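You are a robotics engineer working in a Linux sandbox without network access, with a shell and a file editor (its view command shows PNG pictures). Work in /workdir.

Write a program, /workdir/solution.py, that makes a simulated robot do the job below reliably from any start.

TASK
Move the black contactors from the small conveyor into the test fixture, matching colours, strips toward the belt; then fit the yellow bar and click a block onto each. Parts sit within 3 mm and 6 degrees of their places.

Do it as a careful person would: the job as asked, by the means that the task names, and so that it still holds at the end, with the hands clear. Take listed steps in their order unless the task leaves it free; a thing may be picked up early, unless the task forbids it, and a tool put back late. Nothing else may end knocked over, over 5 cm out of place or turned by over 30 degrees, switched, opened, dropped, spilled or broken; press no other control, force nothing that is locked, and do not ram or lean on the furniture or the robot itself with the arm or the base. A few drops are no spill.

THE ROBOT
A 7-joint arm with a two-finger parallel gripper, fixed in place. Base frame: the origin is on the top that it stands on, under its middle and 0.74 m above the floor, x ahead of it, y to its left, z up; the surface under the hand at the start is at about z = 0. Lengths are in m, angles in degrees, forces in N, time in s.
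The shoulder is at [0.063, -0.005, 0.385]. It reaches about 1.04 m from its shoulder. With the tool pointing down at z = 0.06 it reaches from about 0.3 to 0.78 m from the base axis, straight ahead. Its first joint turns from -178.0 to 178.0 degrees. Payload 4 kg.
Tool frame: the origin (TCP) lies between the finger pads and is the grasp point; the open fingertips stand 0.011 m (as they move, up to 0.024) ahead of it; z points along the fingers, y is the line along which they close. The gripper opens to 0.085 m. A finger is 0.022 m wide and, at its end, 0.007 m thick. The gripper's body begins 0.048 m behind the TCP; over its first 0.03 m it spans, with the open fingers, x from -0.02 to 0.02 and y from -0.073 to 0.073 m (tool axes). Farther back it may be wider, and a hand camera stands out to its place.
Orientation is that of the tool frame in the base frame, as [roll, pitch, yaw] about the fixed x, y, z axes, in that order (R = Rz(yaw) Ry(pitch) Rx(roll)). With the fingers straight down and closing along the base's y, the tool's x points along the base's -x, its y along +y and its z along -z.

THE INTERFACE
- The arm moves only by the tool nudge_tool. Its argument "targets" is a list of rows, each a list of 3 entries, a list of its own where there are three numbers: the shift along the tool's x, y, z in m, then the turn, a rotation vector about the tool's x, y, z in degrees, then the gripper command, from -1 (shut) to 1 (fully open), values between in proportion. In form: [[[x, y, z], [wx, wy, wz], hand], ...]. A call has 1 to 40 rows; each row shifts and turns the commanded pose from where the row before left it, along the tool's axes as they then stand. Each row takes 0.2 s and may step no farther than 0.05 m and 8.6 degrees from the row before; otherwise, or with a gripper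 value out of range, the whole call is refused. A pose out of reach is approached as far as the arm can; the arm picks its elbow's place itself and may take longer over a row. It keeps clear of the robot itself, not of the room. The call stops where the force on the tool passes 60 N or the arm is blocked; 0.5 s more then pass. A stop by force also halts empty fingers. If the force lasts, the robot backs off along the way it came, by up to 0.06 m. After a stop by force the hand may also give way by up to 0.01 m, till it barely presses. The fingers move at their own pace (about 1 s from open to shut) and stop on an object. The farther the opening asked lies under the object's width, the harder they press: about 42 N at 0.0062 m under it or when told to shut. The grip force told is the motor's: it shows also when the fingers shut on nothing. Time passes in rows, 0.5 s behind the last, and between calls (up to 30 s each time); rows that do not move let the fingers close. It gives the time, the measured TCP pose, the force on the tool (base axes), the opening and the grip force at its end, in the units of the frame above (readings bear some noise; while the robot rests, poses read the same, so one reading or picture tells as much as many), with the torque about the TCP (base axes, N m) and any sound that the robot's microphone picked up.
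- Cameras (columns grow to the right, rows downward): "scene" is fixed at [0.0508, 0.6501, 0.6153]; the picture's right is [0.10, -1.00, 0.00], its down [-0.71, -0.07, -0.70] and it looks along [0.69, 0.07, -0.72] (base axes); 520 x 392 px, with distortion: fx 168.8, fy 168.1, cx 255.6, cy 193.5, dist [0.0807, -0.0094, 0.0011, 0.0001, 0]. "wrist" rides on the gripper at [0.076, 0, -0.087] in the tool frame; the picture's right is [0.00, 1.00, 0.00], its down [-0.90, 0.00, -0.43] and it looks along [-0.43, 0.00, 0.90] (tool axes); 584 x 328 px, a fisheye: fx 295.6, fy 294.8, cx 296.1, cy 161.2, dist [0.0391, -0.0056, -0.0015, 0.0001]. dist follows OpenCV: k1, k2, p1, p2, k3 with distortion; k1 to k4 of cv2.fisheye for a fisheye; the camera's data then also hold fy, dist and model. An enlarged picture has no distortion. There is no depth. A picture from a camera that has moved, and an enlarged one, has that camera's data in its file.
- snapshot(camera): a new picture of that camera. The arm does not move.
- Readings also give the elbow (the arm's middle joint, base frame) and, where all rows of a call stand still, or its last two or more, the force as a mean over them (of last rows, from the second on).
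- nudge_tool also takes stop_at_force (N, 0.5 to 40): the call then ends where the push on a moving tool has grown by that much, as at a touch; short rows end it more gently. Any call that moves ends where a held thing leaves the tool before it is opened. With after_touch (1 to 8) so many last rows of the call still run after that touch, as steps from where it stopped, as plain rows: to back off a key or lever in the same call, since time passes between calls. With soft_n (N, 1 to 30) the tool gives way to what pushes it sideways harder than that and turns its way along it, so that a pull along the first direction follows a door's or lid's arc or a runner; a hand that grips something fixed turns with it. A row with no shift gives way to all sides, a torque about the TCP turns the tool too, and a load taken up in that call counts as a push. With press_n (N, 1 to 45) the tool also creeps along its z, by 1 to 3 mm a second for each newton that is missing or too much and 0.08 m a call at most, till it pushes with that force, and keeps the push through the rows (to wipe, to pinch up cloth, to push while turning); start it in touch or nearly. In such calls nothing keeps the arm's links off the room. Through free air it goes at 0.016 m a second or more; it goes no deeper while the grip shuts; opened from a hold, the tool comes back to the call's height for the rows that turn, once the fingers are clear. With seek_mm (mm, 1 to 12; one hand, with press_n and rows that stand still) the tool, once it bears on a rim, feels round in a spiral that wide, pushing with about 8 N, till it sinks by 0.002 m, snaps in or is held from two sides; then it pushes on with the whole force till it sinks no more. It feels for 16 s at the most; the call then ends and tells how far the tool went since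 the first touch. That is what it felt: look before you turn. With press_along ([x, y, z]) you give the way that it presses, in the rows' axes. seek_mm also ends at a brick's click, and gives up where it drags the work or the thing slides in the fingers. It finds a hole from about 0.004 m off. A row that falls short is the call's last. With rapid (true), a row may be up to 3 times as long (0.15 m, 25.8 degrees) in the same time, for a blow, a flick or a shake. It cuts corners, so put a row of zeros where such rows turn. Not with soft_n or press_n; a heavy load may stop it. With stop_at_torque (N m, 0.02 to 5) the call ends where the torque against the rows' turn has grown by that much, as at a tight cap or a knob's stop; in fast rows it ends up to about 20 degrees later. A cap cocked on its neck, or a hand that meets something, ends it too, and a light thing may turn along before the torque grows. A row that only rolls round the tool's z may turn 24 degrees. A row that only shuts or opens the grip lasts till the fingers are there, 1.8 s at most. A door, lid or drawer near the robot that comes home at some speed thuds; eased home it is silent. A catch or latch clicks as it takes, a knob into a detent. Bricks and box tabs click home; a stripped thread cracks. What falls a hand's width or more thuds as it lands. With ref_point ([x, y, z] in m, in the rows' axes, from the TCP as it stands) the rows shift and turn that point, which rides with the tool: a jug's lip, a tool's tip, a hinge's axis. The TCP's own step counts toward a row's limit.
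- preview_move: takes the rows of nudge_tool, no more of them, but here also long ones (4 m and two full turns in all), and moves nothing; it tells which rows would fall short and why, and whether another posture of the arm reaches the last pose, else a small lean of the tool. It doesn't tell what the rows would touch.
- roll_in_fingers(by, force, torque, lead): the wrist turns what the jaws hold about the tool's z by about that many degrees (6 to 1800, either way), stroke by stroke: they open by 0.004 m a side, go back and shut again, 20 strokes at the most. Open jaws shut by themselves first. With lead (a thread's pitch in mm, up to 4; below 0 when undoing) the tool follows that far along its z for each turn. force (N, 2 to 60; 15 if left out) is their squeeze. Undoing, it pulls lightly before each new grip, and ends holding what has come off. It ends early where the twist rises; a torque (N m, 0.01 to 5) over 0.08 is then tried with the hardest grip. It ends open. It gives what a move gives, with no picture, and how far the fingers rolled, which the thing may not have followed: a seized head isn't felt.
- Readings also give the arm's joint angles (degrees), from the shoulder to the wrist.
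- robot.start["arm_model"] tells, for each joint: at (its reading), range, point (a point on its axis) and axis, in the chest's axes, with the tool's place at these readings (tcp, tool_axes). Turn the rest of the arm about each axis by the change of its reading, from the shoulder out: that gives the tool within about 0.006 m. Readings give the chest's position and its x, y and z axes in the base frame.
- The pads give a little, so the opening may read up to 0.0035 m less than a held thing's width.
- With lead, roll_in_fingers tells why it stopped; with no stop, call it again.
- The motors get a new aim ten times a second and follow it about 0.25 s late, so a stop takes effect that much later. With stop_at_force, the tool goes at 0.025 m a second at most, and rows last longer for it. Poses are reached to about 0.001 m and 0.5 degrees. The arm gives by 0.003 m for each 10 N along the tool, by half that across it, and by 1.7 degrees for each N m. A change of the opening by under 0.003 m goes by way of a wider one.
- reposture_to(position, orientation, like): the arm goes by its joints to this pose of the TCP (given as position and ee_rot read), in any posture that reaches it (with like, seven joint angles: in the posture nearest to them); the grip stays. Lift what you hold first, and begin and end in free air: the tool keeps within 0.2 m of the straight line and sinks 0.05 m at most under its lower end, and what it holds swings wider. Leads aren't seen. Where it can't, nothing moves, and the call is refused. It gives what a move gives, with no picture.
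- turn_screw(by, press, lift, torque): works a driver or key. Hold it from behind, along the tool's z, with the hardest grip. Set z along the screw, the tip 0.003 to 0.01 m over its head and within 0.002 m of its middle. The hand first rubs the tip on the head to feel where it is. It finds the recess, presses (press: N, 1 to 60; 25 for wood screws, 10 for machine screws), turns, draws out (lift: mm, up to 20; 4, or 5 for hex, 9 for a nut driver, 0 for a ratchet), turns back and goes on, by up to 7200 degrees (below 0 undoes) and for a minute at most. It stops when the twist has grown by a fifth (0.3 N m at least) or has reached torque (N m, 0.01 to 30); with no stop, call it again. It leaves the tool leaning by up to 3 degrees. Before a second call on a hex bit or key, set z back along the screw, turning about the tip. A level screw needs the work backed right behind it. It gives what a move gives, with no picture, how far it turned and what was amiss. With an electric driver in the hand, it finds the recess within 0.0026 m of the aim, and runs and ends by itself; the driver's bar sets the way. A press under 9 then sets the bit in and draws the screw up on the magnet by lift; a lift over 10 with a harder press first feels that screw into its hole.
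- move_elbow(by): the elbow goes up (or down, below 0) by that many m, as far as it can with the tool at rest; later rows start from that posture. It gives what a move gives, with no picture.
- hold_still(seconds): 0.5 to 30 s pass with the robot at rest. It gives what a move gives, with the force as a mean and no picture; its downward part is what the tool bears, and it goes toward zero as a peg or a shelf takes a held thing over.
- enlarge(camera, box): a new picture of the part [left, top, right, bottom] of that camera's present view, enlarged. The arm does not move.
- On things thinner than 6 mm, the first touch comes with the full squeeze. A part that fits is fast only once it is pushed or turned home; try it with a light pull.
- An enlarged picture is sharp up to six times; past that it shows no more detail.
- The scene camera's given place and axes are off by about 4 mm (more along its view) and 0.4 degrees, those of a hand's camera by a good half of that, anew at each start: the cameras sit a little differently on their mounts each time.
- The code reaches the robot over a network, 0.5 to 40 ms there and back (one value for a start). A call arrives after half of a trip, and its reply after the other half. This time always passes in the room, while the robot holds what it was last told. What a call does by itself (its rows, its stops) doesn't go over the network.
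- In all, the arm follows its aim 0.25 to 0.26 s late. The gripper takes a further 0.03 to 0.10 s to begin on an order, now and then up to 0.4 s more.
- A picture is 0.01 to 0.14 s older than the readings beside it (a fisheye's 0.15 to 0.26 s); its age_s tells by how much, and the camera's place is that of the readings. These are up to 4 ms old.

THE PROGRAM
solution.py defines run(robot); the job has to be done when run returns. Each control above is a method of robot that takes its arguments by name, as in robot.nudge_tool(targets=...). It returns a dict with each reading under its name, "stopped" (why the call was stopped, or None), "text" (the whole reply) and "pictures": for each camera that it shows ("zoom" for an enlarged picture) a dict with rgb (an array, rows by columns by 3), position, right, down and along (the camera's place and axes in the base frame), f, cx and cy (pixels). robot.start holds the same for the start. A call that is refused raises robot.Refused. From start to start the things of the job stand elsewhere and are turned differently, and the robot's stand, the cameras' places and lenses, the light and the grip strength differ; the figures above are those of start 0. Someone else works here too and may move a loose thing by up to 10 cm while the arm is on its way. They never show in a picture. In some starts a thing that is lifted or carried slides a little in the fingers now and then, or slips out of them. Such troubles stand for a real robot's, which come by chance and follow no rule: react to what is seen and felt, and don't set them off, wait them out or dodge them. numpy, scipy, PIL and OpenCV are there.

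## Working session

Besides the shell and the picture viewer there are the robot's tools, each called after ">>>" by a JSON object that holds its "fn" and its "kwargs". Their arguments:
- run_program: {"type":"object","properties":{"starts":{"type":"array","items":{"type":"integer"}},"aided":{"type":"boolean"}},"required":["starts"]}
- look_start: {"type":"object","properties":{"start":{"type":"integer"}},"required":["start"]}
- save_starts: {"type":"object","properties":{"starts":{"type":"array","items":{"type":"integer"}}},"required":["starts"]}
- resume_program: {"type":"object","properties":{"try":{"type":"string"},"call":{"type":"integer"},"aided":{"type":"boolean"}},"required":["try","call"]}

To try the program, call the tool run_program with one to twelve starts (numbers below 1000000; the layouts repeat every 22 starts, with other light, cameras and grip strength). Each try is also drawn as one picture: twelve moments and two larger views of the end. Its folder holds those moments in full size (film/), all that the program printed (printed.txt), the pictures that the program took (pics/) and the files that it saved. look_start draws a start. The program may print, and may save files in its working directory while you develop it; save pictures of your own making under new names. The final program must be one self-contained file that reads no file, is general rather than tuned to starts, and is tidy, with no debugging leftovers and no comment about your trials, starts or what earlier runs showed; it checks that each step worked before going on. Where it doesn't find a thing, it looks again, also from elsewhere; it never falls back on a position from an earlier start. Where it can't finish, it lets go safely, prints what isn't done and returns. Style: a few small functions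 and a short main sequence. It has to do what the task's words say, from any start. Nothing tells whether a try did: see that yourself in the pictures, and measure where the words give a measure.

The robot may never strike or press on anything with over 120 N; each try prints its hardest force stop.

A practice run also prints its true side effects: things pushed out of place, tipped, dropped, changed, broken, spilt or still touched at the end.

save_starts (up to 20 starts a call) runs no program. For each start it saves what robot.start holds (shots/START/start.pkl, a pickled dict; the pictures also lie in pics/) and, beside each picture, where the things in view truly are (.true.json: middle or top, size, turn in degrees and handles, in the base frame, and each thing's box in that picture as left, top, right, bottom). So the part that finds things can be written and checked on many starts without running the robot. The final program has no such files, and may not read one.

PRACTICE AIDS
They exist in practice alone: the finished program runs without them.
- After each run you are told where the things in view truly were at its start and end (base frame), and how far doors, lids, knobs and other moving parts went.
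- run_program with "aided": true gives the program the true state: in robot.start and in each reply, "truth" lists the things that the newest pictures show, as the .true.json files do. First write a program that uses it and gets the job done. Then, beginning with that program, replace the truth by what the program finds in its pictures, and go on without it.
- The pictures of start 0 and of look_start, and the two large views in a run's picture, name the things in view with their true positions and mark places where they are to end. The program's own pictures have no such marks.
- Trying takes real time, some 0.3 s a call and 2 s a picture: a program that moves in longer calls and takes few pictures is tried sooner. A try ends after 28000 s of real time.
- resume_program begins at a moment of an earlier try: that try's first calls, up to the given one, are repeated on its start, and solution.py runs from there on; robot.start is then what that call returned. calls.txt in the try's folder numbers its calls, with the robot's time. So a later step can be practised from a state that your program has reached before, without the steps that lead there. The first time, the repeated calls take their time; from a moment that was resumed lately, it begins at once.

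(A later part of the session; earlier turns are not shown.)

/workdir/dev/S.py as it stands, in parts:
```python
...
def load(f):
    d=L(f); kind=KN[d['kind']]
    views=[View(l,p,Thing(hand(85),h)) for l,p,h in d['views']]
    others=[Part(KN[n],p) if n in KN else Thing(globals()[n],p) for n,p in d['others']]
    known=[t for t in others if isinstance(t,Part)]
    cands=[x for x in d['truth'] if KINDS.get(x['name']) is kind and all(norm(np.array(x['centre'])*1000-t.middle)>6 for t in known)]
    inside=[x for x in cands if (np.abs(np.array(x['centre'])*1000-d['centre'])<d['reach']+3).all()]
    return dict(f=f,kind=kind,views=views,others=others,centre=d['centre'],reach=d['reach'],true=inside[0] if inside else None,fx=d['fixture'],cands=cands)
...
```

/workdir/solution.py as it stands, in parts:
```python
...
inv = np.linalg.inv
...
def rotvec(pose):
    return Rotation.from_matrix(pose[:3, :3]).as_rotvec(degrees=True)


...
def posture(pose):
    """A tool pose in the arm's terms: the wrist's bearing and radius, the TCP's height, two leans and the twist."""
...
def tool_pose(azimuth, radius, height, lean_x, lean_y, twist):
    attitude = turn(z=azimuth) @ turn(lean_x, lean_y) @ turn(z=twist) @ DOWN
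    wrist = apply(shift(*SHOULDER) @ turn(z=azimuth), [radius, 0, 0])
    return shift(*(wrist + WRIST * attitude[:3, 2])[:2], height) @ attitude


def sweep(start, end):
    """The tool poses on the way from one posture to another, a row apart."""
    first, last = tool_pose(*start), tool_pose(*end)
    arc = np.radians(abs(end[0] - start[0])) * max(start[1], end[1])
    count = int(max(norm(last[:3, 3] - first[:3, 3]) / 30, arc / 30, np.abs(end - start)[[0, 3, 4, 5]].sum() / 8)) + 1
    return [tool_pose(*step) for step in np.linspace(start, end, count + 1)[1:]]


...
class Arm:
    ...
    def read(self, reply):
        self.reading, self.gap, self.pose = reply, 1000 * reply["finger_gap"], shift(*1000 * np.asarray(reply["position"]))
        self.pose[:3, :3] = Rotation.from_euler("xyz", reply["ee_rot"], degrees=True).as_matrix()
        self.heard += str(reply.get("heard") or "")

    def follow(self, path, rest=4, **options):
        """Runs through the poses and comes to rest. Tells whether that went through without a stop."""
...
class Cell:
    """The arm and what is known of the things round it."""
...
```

View /workdir/dev/tmp_m.png

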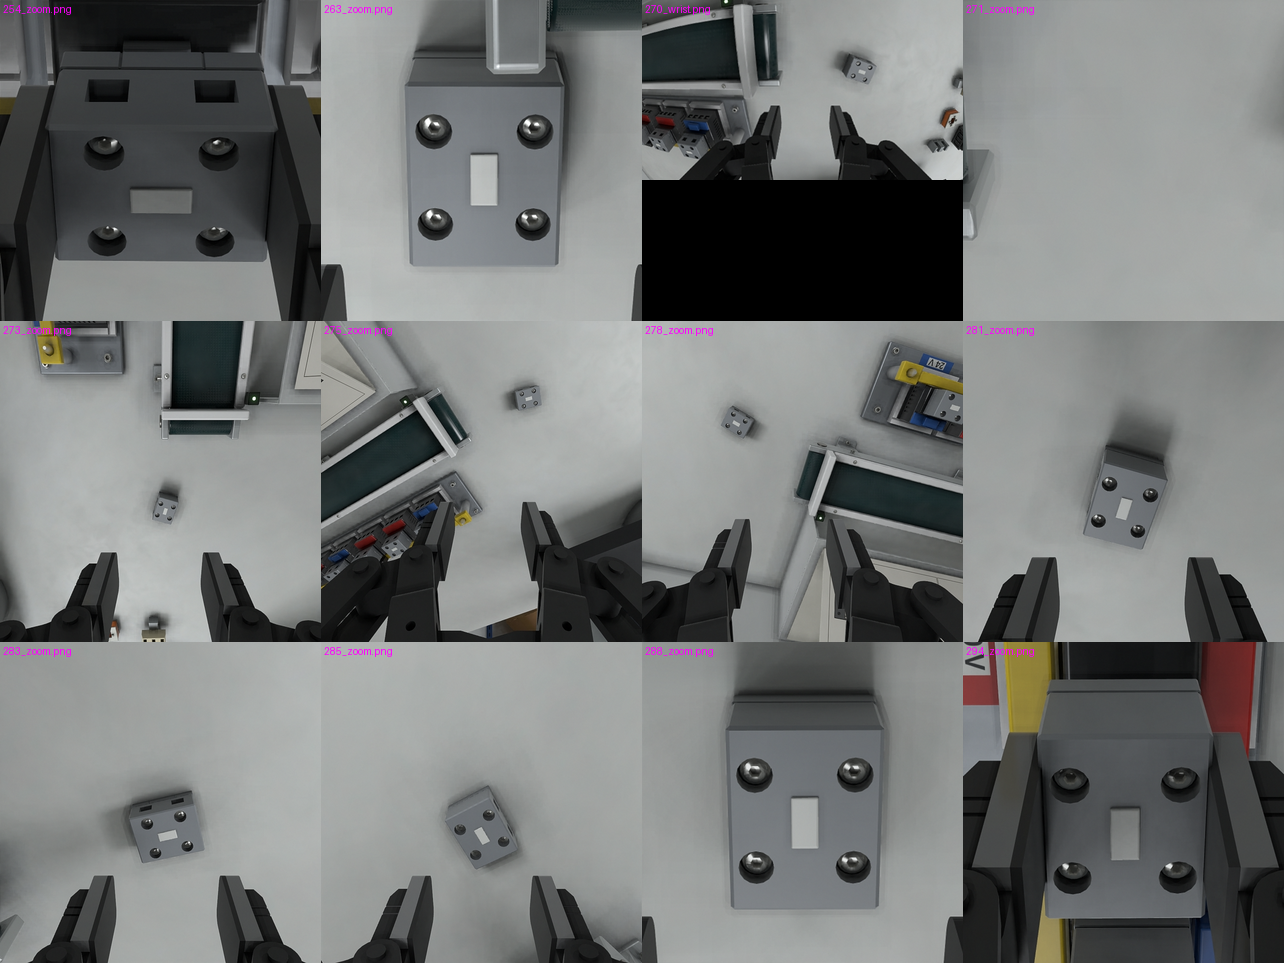

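>>> {"fn": "run_program", "kwargs": {"starts": [220,221,222,224,225,227,230,232,233,236,237,239]}}

```text
start 220: the program ran to its end; ended at 506 s after 232 calls; force stops 0; side effects: none; picture: runs/034_start220/film.png
truly, at the start (base frame, m): low volt contactor middle [0.42, 0.341, 0.091], turned -89.0 degrees; mini contactor middle [0.42, 0.423, 0.091], turned -91.0 degrees; low volt contactor middle [0.421, 0.496, 0.091], turned 96.0 degrees; mini contactor middle [0.424, 0.567, 0.091], turned -89.0 degrees; mini contactor middle [0.419, 0.705, 0.091], turned 87.0 degrees; clamping bar middle [0.147, 0.511, 0.013], turned -86.0 degrees; auxiliary block middle [0.213, 0.33, 0.012], turned -56.0 degrees; auxiliary block middle [0.219, 0.249, 0.012], turned -83.0 degrees; auxiliary block middle [0.36, 0.262, 0.012], turned 9.0 degrees; auxiliary block middle [0.303, 0.181, 0.012], turned -93.0 degrees; auxiliary block middle [0.286, 0.255, 0.012], turned -67.0 degrees; leaflet middle [0.587, 0.531, 0.243], turned -92.0 degrees
truly, at the end (base frame, m): low volt contactor middle [0.29, 0.398, 0.041], turned -90.0 degrees; mini contactor middle [0.29, 0.678, 0.041], turned -90.0 degrees; low volt contactor middle [0.29, 0.609, 0.041], turned -90.0 degrees; mini contactor middle [0.29, 0.468, 0.041], turned -90.0 degrees; mini contactor middle [0.289, 0.538, 0.041], turned -90.0 degrees; clamping bar middle [0.268, 0.538, 0.067], turned -90.0 degrees; auxiliary block middle [0.29, 0.468, 0.079], turned -90.0 degrees; auxiliary block middle [0.29, 0.398, 0.079], turned -90.0 degrees; auxiliary block middle [0.29, 0.678, 0.079], turned 90.0 degrees; auxiliary block middle [0.29, 0.609, 0.079], turned -90.0 degrees; auxiliary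 block middle [0.289, 0.538, 0.079], turned -90.0 degrees; leaflet middle [0.587, 0.531, 0.243], turned -92.0 degrees
Done: loading the contactors.
Done: fitting the bar.
Done: clicking on the blocks.
Done: the final check.

start 221: the program ran to its end; ended at 777 s after 284 calls; force stops 0; side effects: none; picture: runs/034_start221/film.png
truly, at the start (base frame, m): low volt contactor middle [0.538, -0.056, 0.091], turned -134.0 degrees; mini contactor middle [0.596, 0.002, 0.091], turned -137.0 degrees; low volt contactor middle [0.663, 0.068, 0.091], turned 49.0 degrees; mini contactor middle [0.712, 0.118, 0.091], turned -134.0 degrees; mini contactor middle [0.773, 0.177, 0.091], turned 42.0 degrees; clamping bar middle [0.552, 0.293, 0.013], turned -138.0 degrees; auxiliary block middle [0.353, 0.114, 0.012], turned -136.0 degrees; auxiliary block middle [0.255, 0.134, 0.012], turned -113.0 degrees; auxiliary block middle [0.38, 0.033, 0.012], turned -41.0 degrees; auxiliary block middle [0.434, -0.035, 0.012], turned -140.0 degrees; auxiliary block middle [0.473, -0.153, 0.012], turned -130.0 degrees; leaflet middle [0.784, -0.044, 0.243], turned -135.0 degrees
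truly, at the end (base frame, m): low volt contactor middle [0.486, 0.077, 0.041], turned -135.0 degrees; mini contactor middle [0.536, 0.126, 0.041], turned -135.0 degrees; low volt contactor middle [0.635, 0.224, 0.041], turned -135.0 degrees; mini contactor middle [0.684, 0.274, 0.041], turned -135.0 degrees; mini contactor middle [0.586, 0.176, 0.041], turned -135.0 degrees; clamping bar middle [0.57, 0.191, 0.067], turned -135.0 degrees; auxiliary block middle [0.536, 0.126, 0.079], turned -135.0 degrees; auxiliary block middle [0.486, 0.077, 0.079], turned -135.0 degrees; auxiliary block middle [0.586, 0.176, 0.079], turned -135.0 degrees; auxiliary block middle [0.635, 0.224, 0.079], turned -135.0 degrees; auxiliary block middle [0.684, 0.274, 0.079], turned -135.0 degrees; leaflet middle [0.784, -0.044, 0.243], turned -135.0 degrees
Trying again: a part slipped out of the fingers.
Done: loading the contactors.
Trying again: a part slipped out of the fingers.
Done: fitting the bar.
Done: clicking on the blocks.
Done: the final check.

start 222: the program ran to its end; ended at 497 s after 229 calls; force stops 0; side effects: none; picture: runs/034_start222/film.png
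truly, at the start (base frame, m): low volt contactor middle [0.538, -0.056, 0.091], turned -134.0 degrees; mini contactor middle [0.593, -0.002, 0.091], turned -129.0 degrees; low volt contactor middle [0.649, 0.056, 0.091], turned 39.0 degrees; mini contactor middle [0.712, 0.118, 0.091], turned -134.0 degrees; mini contactor middle [0.772, 0.18, 0.091], turned 47.0 degrees; clamping bar middle [0.499, 0.236, 0.013], turned -135.0 degrees; auxiliary block middle [0.332, 0.143, 0.012], turned -122.0 degrees; auxiliary block middle [0.224, 0.038, 0.012], turned -125.0 degrees; auxiliary block middle [0.402, -0.03, 0.012], turned -76.0 degrees; auxiliary block middle [0.369, 0.03, 0.012], turned -132.0 degrees; auxiliary block middle [0.344, -0.11, 0.012], turned -133.0 degrees
truly, at the end (base frame, m): low volt contactor middle [0.635, 0.224, 0.041], turned -135.0 degrees; mini contactor middle [0.536, 0.125, 0.041], turned -135.0 degrees; low volt contactor middle [0.487, 0.077, 0.041], turned -135.0 degrees; mini contactor middle [0.685, 0.274, 0.041], turned -135.0 degrees; mini contactor middle [0.586, 0.175, 0.041], turned -135.0 degrees; clamping bar middle [0.57, 0.19, 0.067], turned -135.0 degrees; auxiliary block middle [0.586, 0.175, 0.079], turned 45.0 degrees; auxiliary block middle [0.487, 0.077, 0.079], turned 45.0 degrees; auxiliary block middle [0.536, 0.125, 0.079], turned -135.0 degrees; auxiliary block middle [0.635, 0.224, 0.079], turned -135.0 degrees; auxiliary block middle [0.685, 0.274, 0.079], turned -135.0 degrees; leaflet middle [0.788, -0.037, 0.243], turned -134.0 degrees
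Done: loading the contactors.
Done: fitting the bar.
Done: clicking on the blocks.
Done: the final check.

start 224: the program ran to its end; ended at 499 s after 232 calls; force stops 0; side effects: none; picture: runs/034_start224/film.png
truly, at the start (base frame, m): low volt contactor middle [0.42, 0.341, 0.091], turned -89.0 degrees; mini contactor middle [0.42, 0.423, 0.091], turned -91.0 degrees; low volt contactor middle [0.42, 0.505, 0.091], turned 91.0 degrees; mini contactor middle [0.421, 0.584, 0.091], turned -91.0 degrees; mini contactor middle [0.42, 0.669, 0.091], turned 89.0 degrees; clamping bar middle [0.188, 0.621, 0.013], turned -90.0 degrees; auxiliary block middle [0.173, 0.351, 0.012], turned -49.0 degrees; auxiliary block middle [0.207, 0.231, 0.012], turned -62.0 degrees; auxiliary block middle [0.276, 0.268, 0.012], turned -26.0 degrees; auxiliary block middle [0.226, 0.163, 0.012], turned -110.0 degrees; auxiliary block middle [0.475, 0.222, 0.012], turned -122.0 degrees; contact carrier middle [0.365, -0.082, 0.017], turned -88.0 degrees; copper coil middle [0.28, -0.082, 0.012], turned -85.0 degrees; magnet core middle [0.205, -0.082, 0.015], turned -94.0 degrees; upper housing middle [0.395, -0.197, 0.018], turned -93.0 degrees
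truly, at the end (base frame, m): low volt contactor middle [0.29, 0.398, 0.041], turned -90.0 degrees; mini contactor middle [0.29, 0.468, 0.041], turned -90.0 degrees; low volt contactor middle [0.29, 0.608, 0.041], turned -90.0 degrees; mini contactor middle [0.29, 0.679, 0.041], turned -90.0 degrees; mini contactor middle [0.29, 0.539, 0.041], turned -90.0 degrees; clamping bar middle [0.267, 0.538, 0.067], turned -90.0 degrees; auxiliary block middle [0.29, 0.539, 0.079], turned -90.0 degrees; auxiliary block middle [0.29, 0.398, 0.079], turned 90.0 degrees; auxiliary block middle [0.29, 0.679, 0.079], turned 90.0 degrees; auxiliary block middle [0.29, 0.468, 0.079], turned -90.0 degrees; auxiliary block middle [0.29, 0.608, 0.079], turned -90.0 degrees; leaflet middle [0.59, 0.53, 0.243], turned -90.0 degrees
Done: loading the contactors.
Done: fitting the bar.
Done: clicking on the blocks.
Done: the final check.

start 225: the program ran to its end; ended at 518 s after 238 calls; force stops 0; side effects: none; picture: runs/034_start225/film.png
truly, at the start (base frame, m): low volt contactor middle [0.421, 0.337, 0.091], turned -82.0 degrees; mini contactor middle [0.421, 0.423, 0.091], turned -88.0 degrees; low volt contactor middle [0.42, 0.505, 0.091], turned 91.0 degrees; mini contactor middle [0.416, 0.57, 0.091], turned -90.0 degrees; mini contactor middle [0.417, 0.701, 0.091], turned 93.0 degrees; clamping bar middle [0.149, 0.537, 0.013], turned -85.0 degrees; auxiliary block middle [0.185, 0.285, 0.012], turned -74.0 degrees; auxiliary block middle [0.211, 0.224, 0.012], turned -117.0 degrees; auxiliary block middle [0.291, 0.276, 0.012], turned -39.0 degrees; auxiliary block middle [0.364, 0.262, 0.012], turned -88.0 degrees; auxiliary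 block middle [0.446, 0.196, 0.012], turned -80.0 degrees; contact carrier middle [0.365, -0.082, 0.017], turned -88.0 degrees; upper housing middle [0.395, -0.197, 0.018], turned -93.0 degrees; copper coil middle [0.28, -0.082, 0.012], turned -85.0 degrees
truly, at the end (base frame, m): low volt contactor middle [0.29, 0.398, 0.041], turned -90.0 degrees; mini contactor middle [0.29, 0.679, 0.041], turned -90.0 degrees; low volt contactor middle [0.29, 0.609, 0.041], turned -90.0 degrees; mini contactor middle [0.29, 0.469, 0.041], turned -90.0 degrees; mini contactor middle [0.29, 0.538, 0.041], turned -90.0 degrees; clamping bar middle [0.268, 0.538, 0.067], turned -90.0 degrees; auxiliary block middle [0.29, 0.679, 0.079], turned -90.0 degrees; auxiliary block middle [0.29, 0.469, 0.079], turned 90.0 degrees; auxiliary block middle [0.29, 0.398, 0.079], turned -90.0 degrees; auxiliary block middle [0.29, 0.538, 0.079], turned 90.0 degrees; auxiliary block middle [0.29, 0.609, 0.079], turned -90.0 degrees; leaflet middle [0.584, 0.535, 0.243], turned -90.0 degrees
Done: loading the contactors.
Done: fitting the bar.
Done: clicking on the blocks.
Done: the final check.

start 227: the program ran to its end; ended at 509 s after 235 calls; force stops 0; side effects: none; picture: runs/034_start227/film.png
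truly, at the start (base frame, m): low volt contactor middle [0.42, 0.341, 0.091], turned -89.0 degrees; mini contactor middle [0.42, 0.407, 0.091], turned -82.0 degrees; low volt contactor middle [0.416, 0.503, 0.091], turned 90.0 degrees; mini contactor middle [0.416, 0.606, 0.091], turned -89.0 degrees; mini contactor middle [0.421, 0.685, 0.091], turned 82.0 degrees; clamping bar middle [0.169, 0.577, 0.013], turned -92.0 degrees; auxiliary block middle [0.161, 0.327, 0.012], turned -54.0 degrees; auxiliary block middle [0.101, 0.311, 0.012], turned -104.0 degrees; auxiliary block middle [0.22, 0.252, 0.012], turned -25.0 degrees; auxiliary block middle [0.225, 0.191, 0.012], turned -108.0 degrees; auxiliary block middle [0.387, 0.222, 0.012], turned -100.0 degrees
truly, at the end (base frame, m): low volt contactor middle [0.29, 0.398, 0.041], turned -90.0 degrees; mini contactor middle [0.29, 0.539, 0.041], turned -90.0 degrees; low volt contactor middle [0.29, 0.608, 0.041], turned -90.0 degrees; mini contactor middle [0.29, 0.678, 0.041], turned -90.0 degrees; mini contactor middle [0.289, 0.469, 0.041], turned -90.0 degrees; clamping bar middle [0.268, 0.539, 0.067], turned -90.0 degrees; auxiliary block middle [0.29, 0.539, 0.079], turned -90.0 degrees; auxiliary block middle [0.29, 0.398, 0.079], turned -90.0 degrees; auxiliary block middle [0.289, 0.469, 0.079], turned 91.0 degrees; auxiliary block middle [0.29, 0.608, 0.079], turned 90.0 degrees; auxiliary block middle [0.29, 0.678, 0.079], turned -90.0 degrees; leaflet middle [0.587, 0.519, 0.243], turned -91.0 degrees
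Done: loading the contactors.
Done: fitting the bar.
Done: clicking on the blocks.
Done: the final check.

start 230: the program ran to its end; ended at 507 s after 239 calls; force stops 0; side effects: none; picture: runs/034_start230/film.png
truly, at the start (base frame, m): low volt contactor middle [0.54, -0.053, 0.091], turned -135.0 degrees; mini contactor middle [0.591, -0.006, 0.091], turned -137.0 degrees; low volt contactor middle [0.654, 0.055, 0.091], turned 45.0 degrees; mini contactor middle [0.72, 0.121, 0.091], turned -135.0 degrees; mini contactor middle [0.77, 0.176, 0.091], turned 44.0 degrees; clamping bar middle [0.553, 0.289, 0.013], turned -130.0 degrees; auxiliary block middle [0.269, 0.128, 0.012], turned -157.0 degrees; auxiliary block middle [0.298, 0.064, 0.012], turned -157.0 degrees; auxiliary block middle [0.364, 0.116, 0.012], turned -85.0 degrees; auxiliary block middle [0.351, 0.041, 0.012], turned -147.0 degrees; auxiliary block middle [0.33, -0.068, 0.012], turned -166.0 degrees; contact carrier middle [0.2, -0.316, 0.017], turned -133.0 degrees; upper housing middle [0.14, -0.419, 0.018], turned -138.0 degrees; copper coil middle [0.14, -0.256, 0.012], turned -130.0 degrees
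truly, at the end (base frame, m): low volt contactor middle [0.487, 0.076, 0.041], turned -135.0 degrees; mini contactor middle [0.536, 0.125, 0.041], turned -135.0 degrees; low volt contactor middle [0.635, 0.225, 0.041], turned -135.0 degrees; mini contactor middle [0.684, 0.274, 0.041], turned -135.0 degrees; mini contactor middle [0.585, 0.175, 0.041], turned -135.0 degrees; clamping bar middle [0.57, 0.191, 0.067], turned -135.0 degrees; auxiliary block middle [0.635, 0.225, 0.079], turned -135.0 degrees; auxiliary block middle [0.536, 0.125, 0.079], turned -134.0 degrees; auxiliary block middle [0.585, 0.175, 0.079], turned -135.0 degrees; auxiliary block middle [0.487, 0.076, 0.079], turned -135.0 degrees; auxiliary block middle [0.684, 0.274, 0.079], turned -135.0 degrees; leaflet middle [0.786, -0.042, 0.243], turned -135.0 degrees
Done: loading the contactors.
Done: fitting the bar.
Done: clicking on the blocks.
Done: the final check.

start 232: the program ran to its end; ended at 6 s after 3 calls; force stops 0; side effects: none; picture: runs/034_start232/film.png
truly, at the start (base frame, m): low volt contactor middle [0.42, 0.341, 0.091], turned -89.0 degrees; mini contactor middle [0.419, 0.433, 0.091], turned -83.0 degrees; low volt contactor middle [0.42, 0.505, 0.091], turned 91.0 degrees; mini contactor middle [0.42, 0.587, 0.091], turned -89.0 degrees; mini contactor middle [0.416, 0.68, 0.091], turned 92.0 degrees; clamping bar middle [0.141, 0.568, 0.013], turned -105.0 degrees; auxiliary block middle [0.134, 0.311, 0.012], turned -76.0 degrees; auxiliary block middle [0.171, 0.248, 0.012], turned -110.0 degrees; auxiliary block middle [0.202, 0.307, 0.012], turned -35.0 degrees; auxiliary block middle [0.359, 0.272, 0.012], turned -83.0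 degrees; auxiliary block middle [0.301, 0.288, 0.012], turned -100.0 degrees
truly, at the end (base frame, m): low volt contactor middle [0.42, 0.341, 0.091], turned -89.0 degrees; mini contactor middle [0.419, 0.433, 0.091], turned -83.0 degrees; low volt contactor middle [0.42, 0.505, 0.091], turned 91.0 degrees; mini contactor middle [0.42, 0.587, 0.091], turned -89.0 degrees; mini contactor middle [0.416, 0.68, 0.091], turned 92.0 degrees; clamping bar middle [0.141, 0.568, 0.013], turned -105.0 degrees; auxiliary block middle [0.134, 0.311, 0.012], turned -76.0 degrees; auxiliary block middle [0.171, 0.248, 0.012], turned -110.0 degrees; auxiliary block middle [0.202, 0.307, 0.012], turned -35.0 degrees; auxiliary block middle [0.359, 0.272, 0.012], turned -83.0 degrees; auxiliary block middle [0.301, 0.288, 0.012], turned -100.0 degrees
Not done: loading the contactors, fitting the bar, clicking on the blocks, the final check (the arm was stopped: stopped in row 1: the arm was blocked (arm near the robot's body); the commanded pose is now the measured one).

start 233: the program ran to its end; ended at 644 s after 252 calls; force stops 0; side effects: none; picture: runs/034_start233/film.png
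truly, at the start (base frame, m): low volt contactor middle [0.42, 0.341, 0.091], turned -89.0 degrees; mini contactor middle [0.419, 0.413, 0.091], turned -81.0 degrees; low volt contactor middle [0.417, 0.523, 0.091], turned 86.0 degrees; mini contactor middle [0.422, 0.59, 0.091], turned -87.0 degrees; mini contactor middle [0.42, 0.72, 0.091], turned 99.0 degrees; clamping bar middle [0.16, 0.587, 0.013], turned -92.0 degrees; auxiliary block middle [0.163, 0.281, 0.012], turned -109.0 degrees; auxiliary block middle [0.146, 0.202, 0.012], turned -61.0 degrees; auxiliary block middle [0.193, 0.349, 0.012], turned 16.0 degrees; auxiliary block middle [0.284, 0.266, 0.012], turned -126.0 degrees; auxiliary block middle [0.402, 0.242, 0.012], turned -112.0 degrees; leaflet middle [0.585, 0.523, 0.243], turned -90.0 degrees
truly, at the end (base frame, m): low volt contactor middle [0.29, 0.398, 0.041], turned -90.0 degrees; mini contactor middle [0.289, 0.678, 0.041], turned -90.0 degrees; low volt contactor middle [0.29, 0.608, 0.041], turned -90.0 degrees; mini contactor middle [0.289, 0.538, 0.041], turned -90.0 degrees; mini contactor middle [0.29, 0.468, 0.041], turned -90.0 degrees; clamping bar middle [0.268, 0.538, 0.067], turned -90.0 degrees; auxiliary block middle [0.29, 0.608, 0.079], turned 90.0 degrees; auxiliary block middle [0.289, 0.678, 0.079], turned 90.0 degrees; auxiliary block middle [0.29, 0.398, 0.079], turned 90.0 degrees; auxiliary block middle [0.289, 0.538, 0.079], turned 89.0 degrees; auxiliary block middle [0.29, 0.468, 0.079], turned -90.0 degrees; leaflet middle [0.585, 0.523, 0.243], turned -90.0 degrees
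Done: loading the contactors.
Done: fitting the bar.
Trying again: a block is not where it was.
Done: clicking on the blocks.
Done: the final check.

start 236: the program ran to its end; ended at 519 s after 239 calls; force stops 0; side effects: none; picture: runs/034_start236/film.png
truly, at the start (base frame, m): low volt contactor middle [0.42, 0.341, 0.091], turned -89.0 degrees; mini contactor middle [0.422, 0.412, 0.091], turned -91.0 degrees; low volt contactor middle [0.421, 0.514, 0.091], turned 90.0 degrees; mini contactor middle [0.419, 0.606, 0.091], turned -90.0 degrees; mini contactor middle [0.42, 0.669, 0.091], turned 89.0 degrees; clamping bar middle [0.15, 0.568, 0.013], turned -92.0 degrees; auxiliary block middle [0.118, 0.289, 0.012], turned -63.0 degrees; auxiliary block middle [0.217, 0.161, 0.012], turned -103.0 degrees; auxiliary block middle [0.188, 0.248, 0.012], turned -27.0 degrees; auxiliary block middle [0.262, 0.269, 0.012], turned -92.0 degrees; auxiliary block middle [0.374, 0.228, 0.012], turned -67.0 degrees; leaflet middle [0.585, 0.523, 0.243], turned -90.0 degrees
truly, at the end (base frame, m): low volt contactor middle [0.29, 0.398, 0.041], turned -90.0 degrees; mini contactor middle [0.29, 0.538, 0.041], turned -90.0 degrees; low volt contactor middle [0.29, 0.608, 0.041], turned -90.0 degrees; mini contactor middle [0.289, 0.678, 0.041], turned -90.0 degrees; mini contactor middle [0.289, 0.468, 0.041], turned -90.0 degrees; clamping bar middle [0.268, 0.538, 0.067], turned -90.0 degrees; auxiliary block middle [0.29, 0.538, 0.079], turned -90.0 degrees; auxiliary block middle [0.289, 0.468, 0.079], turned -90.0 degrees; auxiliary block middle [0.29, 0.398, 0.079], turned -90.0 degrees; auxiliary block middle [0.289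, 0.678, 0.079], turned -90.0 degrees; auxiliary block middle [0.29, 0.608, 0.079], turned -90.0 degrees; leaflet middle [0.585, 0.523, 0.243], turned -90.0 degrees
Done: loading the contactors.
Done: fitting the bar.
Done: clicking on the blocks.
Done: the final check.

start 237: the program ran to its end; ended at 527 s after 231 calls; force stops 0; side effects: none; picture: runs/034_start237/film.png
truly, at the start (base frame, m): low volt contactor middle [0.42, 0.341, 0.091], turned -89.0 degrees; mini contactor middle [0.418, 0.429, 0.091], turned -88.0 degrees; low volt contactor middle [0.42, 0.505, 0.091], turned 91.0 degrees; mini contactor middle [0.42, 0.578, 0.091], turned -93.0 degrees; mini contactor middle [0.42, 0.669, 0.091], turned 89.0 degrees; clamping bar middle [0.158, 0.549, 0.013], turned -105.0 degrees; auxiliary block middle [0.213, 0.29, 0.012], turned -112.0 degrees; auxiliary block middle [0.128, 0.215, 0.012], turned -82.0 degrees; auxiliary block middle [0.354, 0.28, 0.012], turned -32.0 degrees; auxiliary block middle [0.208, 0.22, 0.012], turned -82.0 degrees; auxiliary block middle [0.306, 0.176, 0.012], turned -73.0 degrees; leaflet middle [0.582, 0.536, 0.243], turned -91.0 degrees
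truly, at the end (base frame, m): low volt contactor middle [0.29, 0.398, 0.041], turned -90.0 degrees; mini contactor middle [0.29, 0.678, 0.041], turned -90.0 degrees; low volt contactor middle [0.289, 0.609, 0.041], turned -90.0 degrees; mini contactor middle [0.29, 0.468, 0.041], turned -90.0 degrees; mini contactor middle [0.29, 0.538, 0.041], turned -90.0 degrees; clamping bar middle [0.268, 0.538, 0.067], turned -90.0 degrees; auxiliary block middle [0.29, 0.398, 0.079], turned -90.0 degrees; auxiliary block middle [0.289, 0.609, 0.079], turned 90.0 degrees; auxiliary block middle [0.29, 0.678, 0.079], turned 90.0 degrees; auxiliary block middle [0.29, 0.468, 0.079], turned 90.0 degrees; auxiliary block middle [0.29, 0.538, 0.079], turned -90.0 degrees; leaflet middle [0.582, 0.536, 0.243], turned -91.0 degrees
Done: loading the contactors.
Done: fitting the bar.
Done: clicking on the blocks.
Done: the final check.

start 239: the program ran to its end; ended at 512 s after 228 calls; force stops 0; side effects: none; picture: runs/034_start239/film.png
truly, at the start (base frame, m): low volt contactor middle [0.538, -0.056, 0.091], turned -134.0 degrees; mini contactor middle [0.596, 0.002, 0.091], turned -137.0 degrees; low volt contactor middle [0.667, 0.078, 0.091], turned 43.0 degrees; mini contactor middle [0.717, 0.122, 0.091], turned -135.0 degrees; mini contactor middle [0.766, 0.178, 0.091], turned 45.0 degrees; clamping bar middle [0.468, 0.273, 0.013], turned -124.0 degrees; auxiliary block middle [0.32, 0.066, 0.012], turned -149.0 degrees; auxiliary block middle [0.265, 0.139, 0.012], turned -180.0 degrees; auxiliary block middle [0.438, -0.044, 0.012], turned -33.0 degrees; auxiliary block middle [0.345, -0.046, 0.012], turned -155.0 degrees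; auxiliary block middle [0.402, -0.122, 0.012], turned -169.0 degrees; leaflet middle [0.784, -0.045, 0.243], turned -135.0 degrees
truly, at the end (base frame, m): low volt contactor middle [0.486, 0.077, 0.041], turned -135.0 degrees; mini contactor middle [0.536, 0.126, 0.041], turned -135.0 degrees; low volt contactor middle [0.635, 0.224, 0.041], turned -135.0 degrees; mini contactor middle [0.685, 0.274, 0.041], turned -135.0 degrees; mini contactor middle [0.585, 0.175, 0.041], turned -135.0 degrees; clamping bar middle [0.57, 0.191, 0.067], turned -135.0 degrees; auxiliary block middle [0.536, 0.126, 0.079], turned 45.0 degrees; auxiliary block middle [0.486, 0.077, 0.079], turned -135.0 degrees; auxiliary block middle [0.635, 0.224, 0.079], turned 45.0 degrees; auxiliary block middle [0.585, 0.175, 0.079], turned -135.0 degrees; auxiliary block middle [0.685, 0.274, 0.079], turned -135.0 degrees; leaflet middle [0.784, -0.045, 0.243], turned -135.0 degrees
Done: loading the contactors.
Done: fitting the bar.
Done: clicking on the blocks.
Done: the final check.
```

```bash
cd /workdir; cat runs/034_start232/calls.txt; ls runs/034_start232/pics; cmp solution.py dev/solution_033.py && echo same; ls shots; cat dev/build.sh; cat dev/src/z_dev.py
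```

```text
1 0.0 s snapshot
2 4.2 s nudge_tool
3 5.7 s nudge_tool
000_scene.json
000_scene.png
000_wrist.json
000_wrist.png
001_wrist.json
001_wrist.png
same
0
1
10
11
12
13
14
15
16
17
18
19
2
3
4
5
6
7
8
9
#!/bin/bash
cd /workdir; python3 - <<'P'
import glob
open('solution.py','w').write('\n'.join(open(f).read() for f in sorted(glob.glob('dev/src/*.py'))))
P
python3 -m py_compile solution.py && wc -l solution.py

# ---------------------------------------------------------------- development harness
import pickle as _pk, time as _tm, traceback as _tb
_TRUTH = []
_LOG = open('log.txt', 'w'); _N = [0]; _T0 = _tm.time(); _CALLS = [0]


def _fmt(v):
    if isinstance(v, np.ndarray) and v.shape == (4, 4):
        return '<%.1f %.1f %.1f | %.1f %.1f %.1f>' % (*v[:3, 3], *rotvec(v))
    return '%.2f' % v if isinstance(v, (float, np.floating)) else str(v)


def log(*values, view=None, thing=None, others=()):
    tag = ''
    if view is not None and thing is not None:
        im = (255 * (view.lens['rgb'] / 255) ** 0.65).astype(np.uint8)
        P, A, O, S, E = measure(thing, view, others, 1)
        for uv, o, s, e in zip(view.project(P), O, S, E):
            col = ((0, 255, 0) if s > 0.3 and abs(o) < 0.8 else (255, 0, 0)) if e >= 1 else (0, 200, 255)
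            cv2.circle(im, tuple(np.round(uv * 16).astype(int)), 20, col, -1, cv2.LINE_AA, 4)
        _N[0] += 1; tag = ' [o%03d]' % _N[0]
        if _TRUTH:
            x = min(_TRUTH, key=lambda x: norm(np.array(x['centre']) * 1000 - thing.middle))
            tag += ' TRUE-EST %s dyaw %.1f tilt %s/%.1f' % ((np.array(x['centre']) * 1000 - thing.middle).round(1), (x['yaw'] + 90 - bearing(thing.pose[:, 0]) + 90) % 180 - 90, x['tilt'], tilt(thing.pose))
        cv2.imwrite('o%03d.jpg' % _N[0], im[..., ::-1])
    print('c%d t%d' % (_CALLS[0], _tm.time() - _T0), *map(_fmt, values), tag, file=_LOG, flush=True)


class _Spy:
    def __init__(self, robot):
        self._r, self.start, self.Refused = robot, robot.start, robot.Refused

    def __getattr__(self, name):
        def call(**kw):
            if name == 'nudge_tool':
                kw = _inject(kw)
            r = getattr(self._r, name)(**kw); _CALLS[0] += 1
            if r.get('stopped') or r.get('heard'):
                log('    !', name, str(r.get('stopped'))[:70], r.get('heard'), r.get('position'), r.get('finger_gap'), r.get('wrist_force'))
            if name in ('snapshot', 'enlarge'):
                _TRUTH[:] = r.get('truth') or []
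                _pk.dump({k: v for k, v in r.items() if k != 'text'}, open('v%03d.pkl' % _CALLS[0], 'wb'))
            j = r.get('joint angles')
            if j is not None:
                print(_CALLS[0], name, r.get('time'), r.get('position'), r.get('ee_rot'), j, r.get('finger_gap'), r.get('wrist_force'), file=_JOINTS, flush=True)
            return r
        return call


_P_DROP = {'red contactor': 0, 'blue contactor': 0, 'bar': 0, 'block': 0}
_RNG = np.random.default_rng()
_STATE = {'cell': None, 'plan': None, 'count': 0}
_pick, _space, _init = pick, search_space, Cell.__init__


def _new_init(self, robot):
    _init(self, robot); _STATE['cell'] = self


Cell.__init__ = _new_init


def pick(cell, part, way):
    _STATE['plan'] = None
    if not _STATE.get('just') and _RNG.random() < _P_DROP[part.kind.name] and _STATE['count'] < 4:
        _STATE['plan'] = _RNG.uniform(0.0, 1.0)
    if tilt(part.pose) < 50:
        _STATE['just'] = False
    _pick(cell, part, way)


def _inject(kw):
    cell = _STATE['cell']
    if cell is None or not cell.arm.holds or _STATE['plan'] is None or len(kw) > 1:
        return kw
    rows = kw['targets']
    if abs(rows[0][0][2] + 0.01) < 0.0025 and len(rows) <= 10 and abs(rows[0][0][0]) < 1e-4 and _STATE['plan'] > 0.12:
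        return kw
    k = min(33, int(_STATE['plan'] * (len(rows) - 3))) if _STATE['plan'] > 0.12 else 3
    _STATE['plan'], _STATE['just'] = None, True
    _STATE['count'] += 1
    log('INJECT', cell.held.kind.name, k, len(rows))
    wide = min(1, rows[0][2] + 2 * 14 / OPEN)
    return {'targets': (rows[:k] + [[a, b, wide] for a, b, _ in rows[k:k + 4]]) + [[[0, 0, 0], [0, 0, 0], rows[0][2]]] * 3}


def _name(thing):
    return thing.kind.name if isinstance(thing, Part) else [k for k, v in globals().items() if v is thing.shape][0]


def search_space(shape, views, centre, reach, attitudes, clear_of):
    kind = [k.name for k in (RED, BLUE, BLOCK, BAR) if k.shape.sketch is shape][0]
    truth = {tuple(x['centre']): x for v in views for x in v.truth}
    _pk.dump(dict(kind=kind, views=[(v.lens, v.pose, v.hand.pose) for v in views], centre=centre, reach=reach, truth=list(truth.values()),
                  others=[(_name(t), t.pose) for t in clear_of], fixture=_STATE['cell'].fixture), open('s%03d.pkl' % _CALLS[0], 'wb'))
    known = [t for t in clear_of if isinstance(t, Part)]
    log('   UNKNOWN', [(x['name'][:4], apply(inv(_STATE['cell'].fixture), np.array(x['centre']) * 1000).round().tolist(), x['tilt']) for x in truth.values()
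                       if x['name'][:3] in ('min', 'low', 'cla', 'aux') and 'housing' not in x['name'] and all(norm(np.array(x['centre']) * 1000 - t.middle) > 6 for t in known)],
        'window', apply(inv(_STATE['cell'].fixture), centre).round().tolist(), len(views))
    return _space(shape, views, centre, reach, attitudes, clear_of)


_look = Arm.look


def _new_look(self, points=None):
    view = _look(self, points); view.truth = list(_TRUTH); return view


Arm.look = _new_look
_JOINTS = open('joints.txt', 'w')
_run = run


def run(robot):
    try:
        _run(_Spy(robot))
    except Exception:
        log(_tb.format_exc()); print(_tb.format_exc()[-500:])
    log('end')
```

View /workdir/runs/034_start232/film.png

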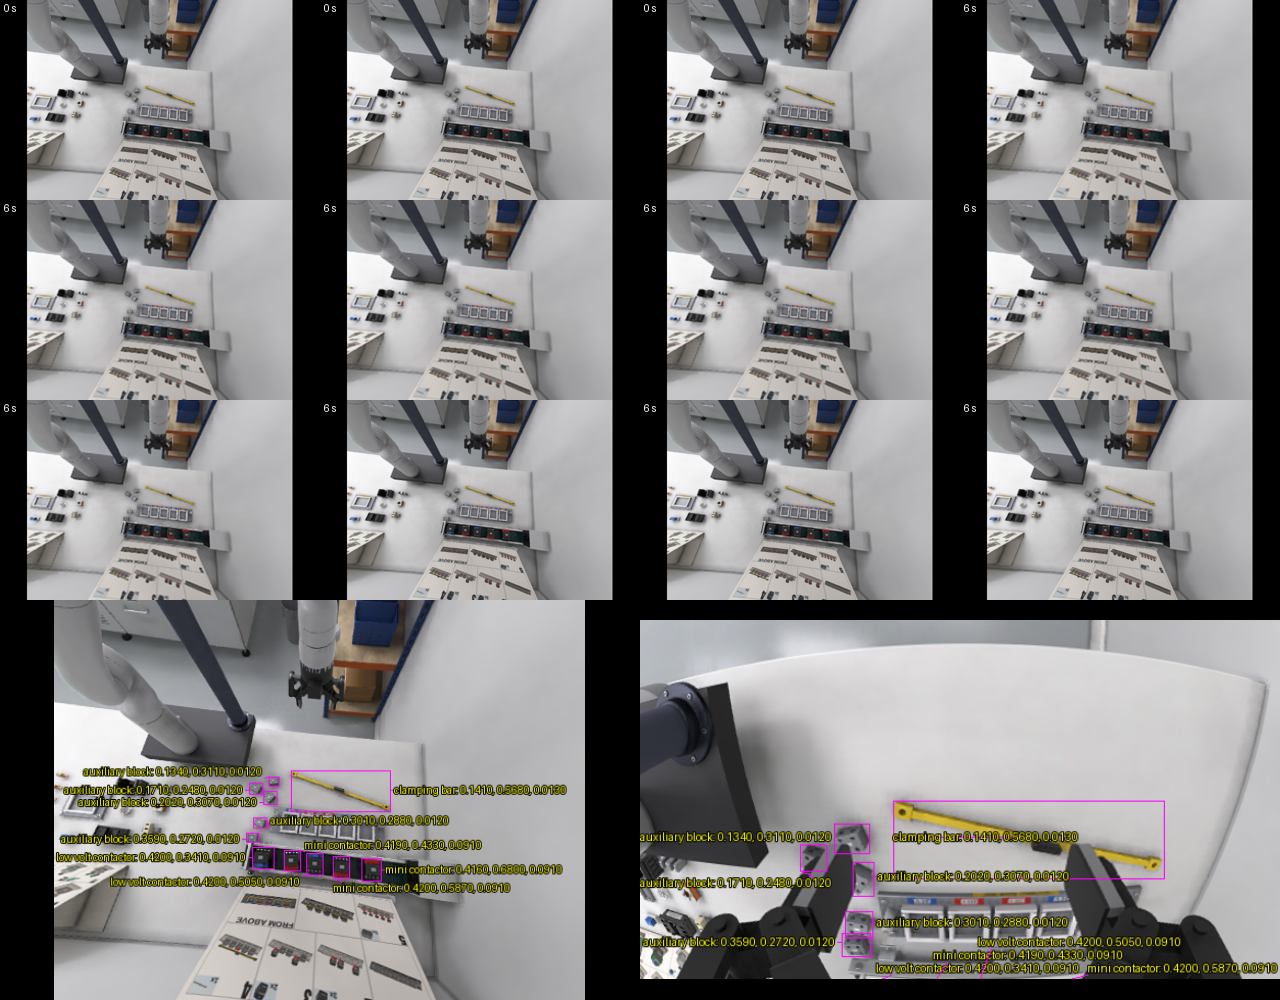

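>>> {"fn": "save_starts", "kwargs": {"starts": [232]}}

```text
shots/232: start.pkl, pics/000_scene.true.json, pics/000_wrist.true.json
```

```bash
cd /workdir && python3 - <<'P'
import pickle,glob,numpy as np
for k in list(range(20))+[232]:
    s=pickle.load(open(f'shots/{k}/start.pkl','rb'))
    print(k,s['position'],s['ee_rot'],s['joint angles'],s['elbow'])
s=pickle.load(open('shots/232/start.pkl','rb'))
print(s.keys()); print(s['text'][:1500]); 
import pprint; pprint.pprint(s['arm_model'])
P
```

```text
0 [0.3791, 0.2806, 0.3307] [-180.0, 0.0, -180.0] [32.3, 20.6, -12.1, 96.2, 4.7, 63.7, 134.2] [0.1883, 0.0723, 0.7796]
1 [0.3315, -0.2793, 0.3215] [-180.0, 0.0, -180.0] [-43.2, 16.1, 3.5, 104.0, -1.1, 59.9, -132.9] [0.1424, -0.0845, 0.7871]
2 [0.3568, 0.2594, 0.3152] [180.0, 0.0, -180.0] [31.3, 17.9, -12.5, 103.4, 4.5, 59.1, 134.5] [0.1702, 0.059, 0.7869]
3 [0.2484, 0.3413, 0.349] [-180.0, 0.0, -180.0] [57.4, 14.7, -4.5, 100.6, 1.2, 64.8, 117.8] [0.1237, 0.0864, 0.792]
4 [-0.0126, 0.4597, 0.3267] [-180.0, 0.0, -180.0] [94.8, 25.4, -5.9, 89.0, 2.8, 65.7, 78.8] [0.0504, 0.1783, 0.7687]
5 [0.1181, 0.4767, 0.3059] [180.0, 0.0, -180.0] [78.8, 28.5, -6.2, 88.1, 3.3, 63.6, 94.3] [0.1012, 0.1969, 0.7547]
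6 [0.5296, -0.0804, 0.2974] [-180.0, 0.0, -180.0] [23.0, 35.6, 53.8, 91.3, -30.3, 68.7, -143.1] [0.2915, 0.0903, 0.7237]
7 [0.4516, 0.086, 0.3777] [180.0, 0.0, -180.0] [-22.7, 20.8, -48.1, 93.9, 16.1, 72.5, 151.6] [0.1899, -0.0633, 0.7786]
8 [0.4976, 0.2914, 0.2894] [180.0, 0.0, 180.0] [25.9, 35.7, -13.1, 79.5, 8.3, 65.7, 140.0] [0.2824, 0.1012, 0.725]
9 [0.2946, 0.4152, 0.2998] [-180.0, 0.0, -179.9] [54.7, 28.6, -8.5, 89.4, 4.6, 62.4, 115.7] [0.179, 0.1598, 0.7547]
10 [0.5424, -0.0516, 0.3475] [180.0, 0.0, 180.0] [22.5, 31.4, 47.3, 84.0, -23.4, 74.8, -153.3] [0.2691, 0.0785, 0.7445]
11 [0.0434, 0.4504, 0.2995] [180.0, 0.0, -180.0] [86.6, 25.4, -7.6, 94.6, 3.8, 60.2, 84.6] [0.0748, 0.1783, 0.766]
12 [0.2328, 0.3964, 0.377] [-180.0, 0.0, 180.0] [64.3, 18.6, -2.7, 89.5, 0.9, 71.9, 112.8] [0.1225, 0.1174, 0.7853]
13 [0.4086, 0.1413, 0.3644] [-180.0, 0.1, -180.0] [-15.0, 17.6, -47.8, 100.0, 13.9, 68.5, 143.4] [0.1788, -0.0392, 0.7886]
14 [0.3845, -0.2605, 0.3043] [-180.0, 0.0, 180.0] [-28.3, 20.7, 14.3, 101.4, -5.9, 58.6, -135.2] [0.1875, -0.0778, 0.7765]
15 [0.5595, -0.0199, 0.3152] [-180.0, 0.0, 180.0] [-36.9, 47.8, -69.2, 81.7, 44.6, 80.6, 147.2] [0.3001, -0.1928, 0.672]
16 [0.2707, 0.3716, 0.3436] [180.0, 0.0, 180.0] [57.1, 19.6, -4.3, 94.5, 1.6, 65.9, 118.2] [0.1444, 0.1155, 0.7777]
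17 [0.5418, 0.0619, 0.3136] [180.0, 0.0, 180.0] [-26.2, 42.1, -60.8, 85.0, 37.3, 74.9, 142.0] [0.3086, -0.1298, 0.7012]
18 [0.5006, 0.2116, 0.3319] [180.0, 0.0, 180.0] [5.5, 31.8, -32.9, 82.9, 17.7, 70.5, 139.6] [0.279, 0.0153, 0.7464]
19 [0.4068, 0.1392, 0.314] [-180.0, 0.0, -180.0] [-14.0, 21.3, -47.2, 106.3, 17.9, 60.1, 139.6] [0.2031, -0.0445, 0.778]
232 [-0.0201, 0.4595, 0.2714] [180.0, 0.0, -180.0] [93.6, 29.4, -9.1, 94.1, 5.3, 56.9, 75.5] [0.055, 0.2083, 0.7523]
dict_keys(['stopped', 'text', 'time', 'position', 'ee_rot', 'wrist_force', 'ft_torque', 'finger_gap', 'gripper_force', 'joint angles', 'elbow', 'chest position', 'chest axes', 'pictures', 'arm_model'])
time: 0.0
position: [-0.0201, 0.4595, 0.2714]
ee_rot: [180.0, 0.0, -180.0]
wrist_force: [0.5, -0.4, 0.1]
ft_torque: [0.0, -0.03, 0.0]
finger_gap: 0.0852
gripper_force: 0.0
joint angles: [93.6, 29.4, -9.1, 94.1, 5.3, 56.9, 75.5]
elbow: [0.055, 0.2083, 0.7523]
chest position: [-0.0001, -0.0, 0.385]
chest axes: [[1.0, 0.0004, 0.0], [-0.0004, 1.0, 0.0], [0.0, 0.0, 1.0]]
{'at': [93.63, 29.4, -9.11, 94.08, 5.32, 56.94, 75.54],
 'axis': [[0.0, 0.0, 1.0],
          [-0.998, -0.0633, 0.0],
          [0.0311, -0.4899, -0.8712],
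          [-0.9767, -0.2001, 0.0777],
          [0.2097, -0.8115, 0.5454],
          [-0.9682, -0.2501, 0.0],
          [0.0, -0.0001, 1.0]],
 'point': [[0.06, 0.0, -0.1283],
           [0.0654, 0.0003, 0.0],
           [0.0652, 0.1038, 0.1833],
           [0.0524, 0.2056, 0.3671],
           [0.0025, 0.3735, 0.2539],
           [-0.0199, 0.4594, 0.1961],
           [-0.02, 0.4594, 0.0287]],
 'range': [[-175.0, 175.0],
           [-126.0, 126.0],
           [-175.0, 175.0],
           [2.0, 145.0],
           [-175.0, 175.0],
           [-117.0, 117.0],
           [-175.0, 175.0]],
 'slides': [False, False, False, False, False, False, False],
 'tcp': [-0.02, 0.4594, -0.1134],
 'tool_axes': [[-1.0, -0.0004, 0.0],
               [-0.0004, 1.0, 0.0001],
               [0.0, 0.0001, -1.0]]}
```

```bash
cd /workdir && grep -l "blocked\|near the robot" runs/*/log.txt runs/*/printed.txt 2>/dev/null; grep -h "blocked\|near the robot" runs/*/log.txt 2>/dev/null | cut -c1-220 | head -20; ls runs | grep -E "start(12|34|56|122)$"
```

```text
runs/026_start68/log.txt
runs/026_start68/printed.txt
runs/034_start232/printed.txt
c211 t1013     ! nudge_tool stopped in row 32: the arm was blocked; the commanded pose is now the  pop [0.4964, 0.0719, 0.1056] 0.04 [-1.5, -1.1, 3.6] 
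c211 t1013 TROUBLE the arm was stopped: stopped in row 32: the arm was blocked; the commanded pose is now the measured one <496.4 71.9 105.6 | 65.7 141.2 -27.7> 
021_start12
022_start34
024_start56
032_start122
```

```bash
cd /workdir && cp dev/solution_033.py solution.py && cat >> solution.py <<'P'


def rows_for(arm, path):
    path = [arm.pose, *path]
    steps = [inv(a) @ b for a, b in zip(path, path[1:])]
    return [[(s[:3, 3] / 1000).tolist(), rotvec(s).tolist(), 1] for s in steps]


def run(robot):
    cell = Cell(robot); arm = cell.arm
    def show(tag):
        r = arm.reading
        print(tag, posture(arm.pose).round().tolist(), r['joint angles'], r['elbow'], str(r['stopped'])[:90])
    show('start')
    p = posture(arm.pose)
    for tag, d in (('up', (0, 0, 70, 0, 0, 0)), ('swing', (-16, 0, 0, 0, 0, 0)), ('swing+up', (-16, 0, 70, 0, 0, 0)), ('twist', (0, 0, 0, 0, 0, 16)), ('down', (0, 0, -50, 0, 0, 0))):
        try:
            print(tag, robot.preview_move(targets=rows_for(arm, sweep(p, p + d)))['text'][:260].replace('\n', ' | '))
        except robot.Refused as e:
            print(tag, 'refused', e)
    arm.follow([], rest=2); show('rest')
    arm.follow(sweep(p, p + (-16, 0, 0, 0, 0, 0))); show('swing')
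    if arm.reading['stopped']:
        try:
            g = tool_pose(*(p + (-20, 0, 40, 0, 0, 0)))
            arm.read(robot.reposture_to(position=(g[:3, 3] / 1000).tolist(), orientation=Rotation.from_matrix(g[:3, :3]).as_euler('xyz', degrees=True).tolist())); show('reposture')
        except robot.Refused as e:
            print('refused', e)
    for radius, z in ((370, 90), (460, 270), (560, 90), (300, 90)):
        for az in (80, 90, 96, 102, 108, 116, 80):
            arm.follow(sweep(posture(arm.pose), np.array([az, radius, z if radius > 310 else 130, 0, 0, 0.]))); show(f'to {az} {radius} {z}')
P
python3 -m py_compile solution.py
```

```text
(no output)
```

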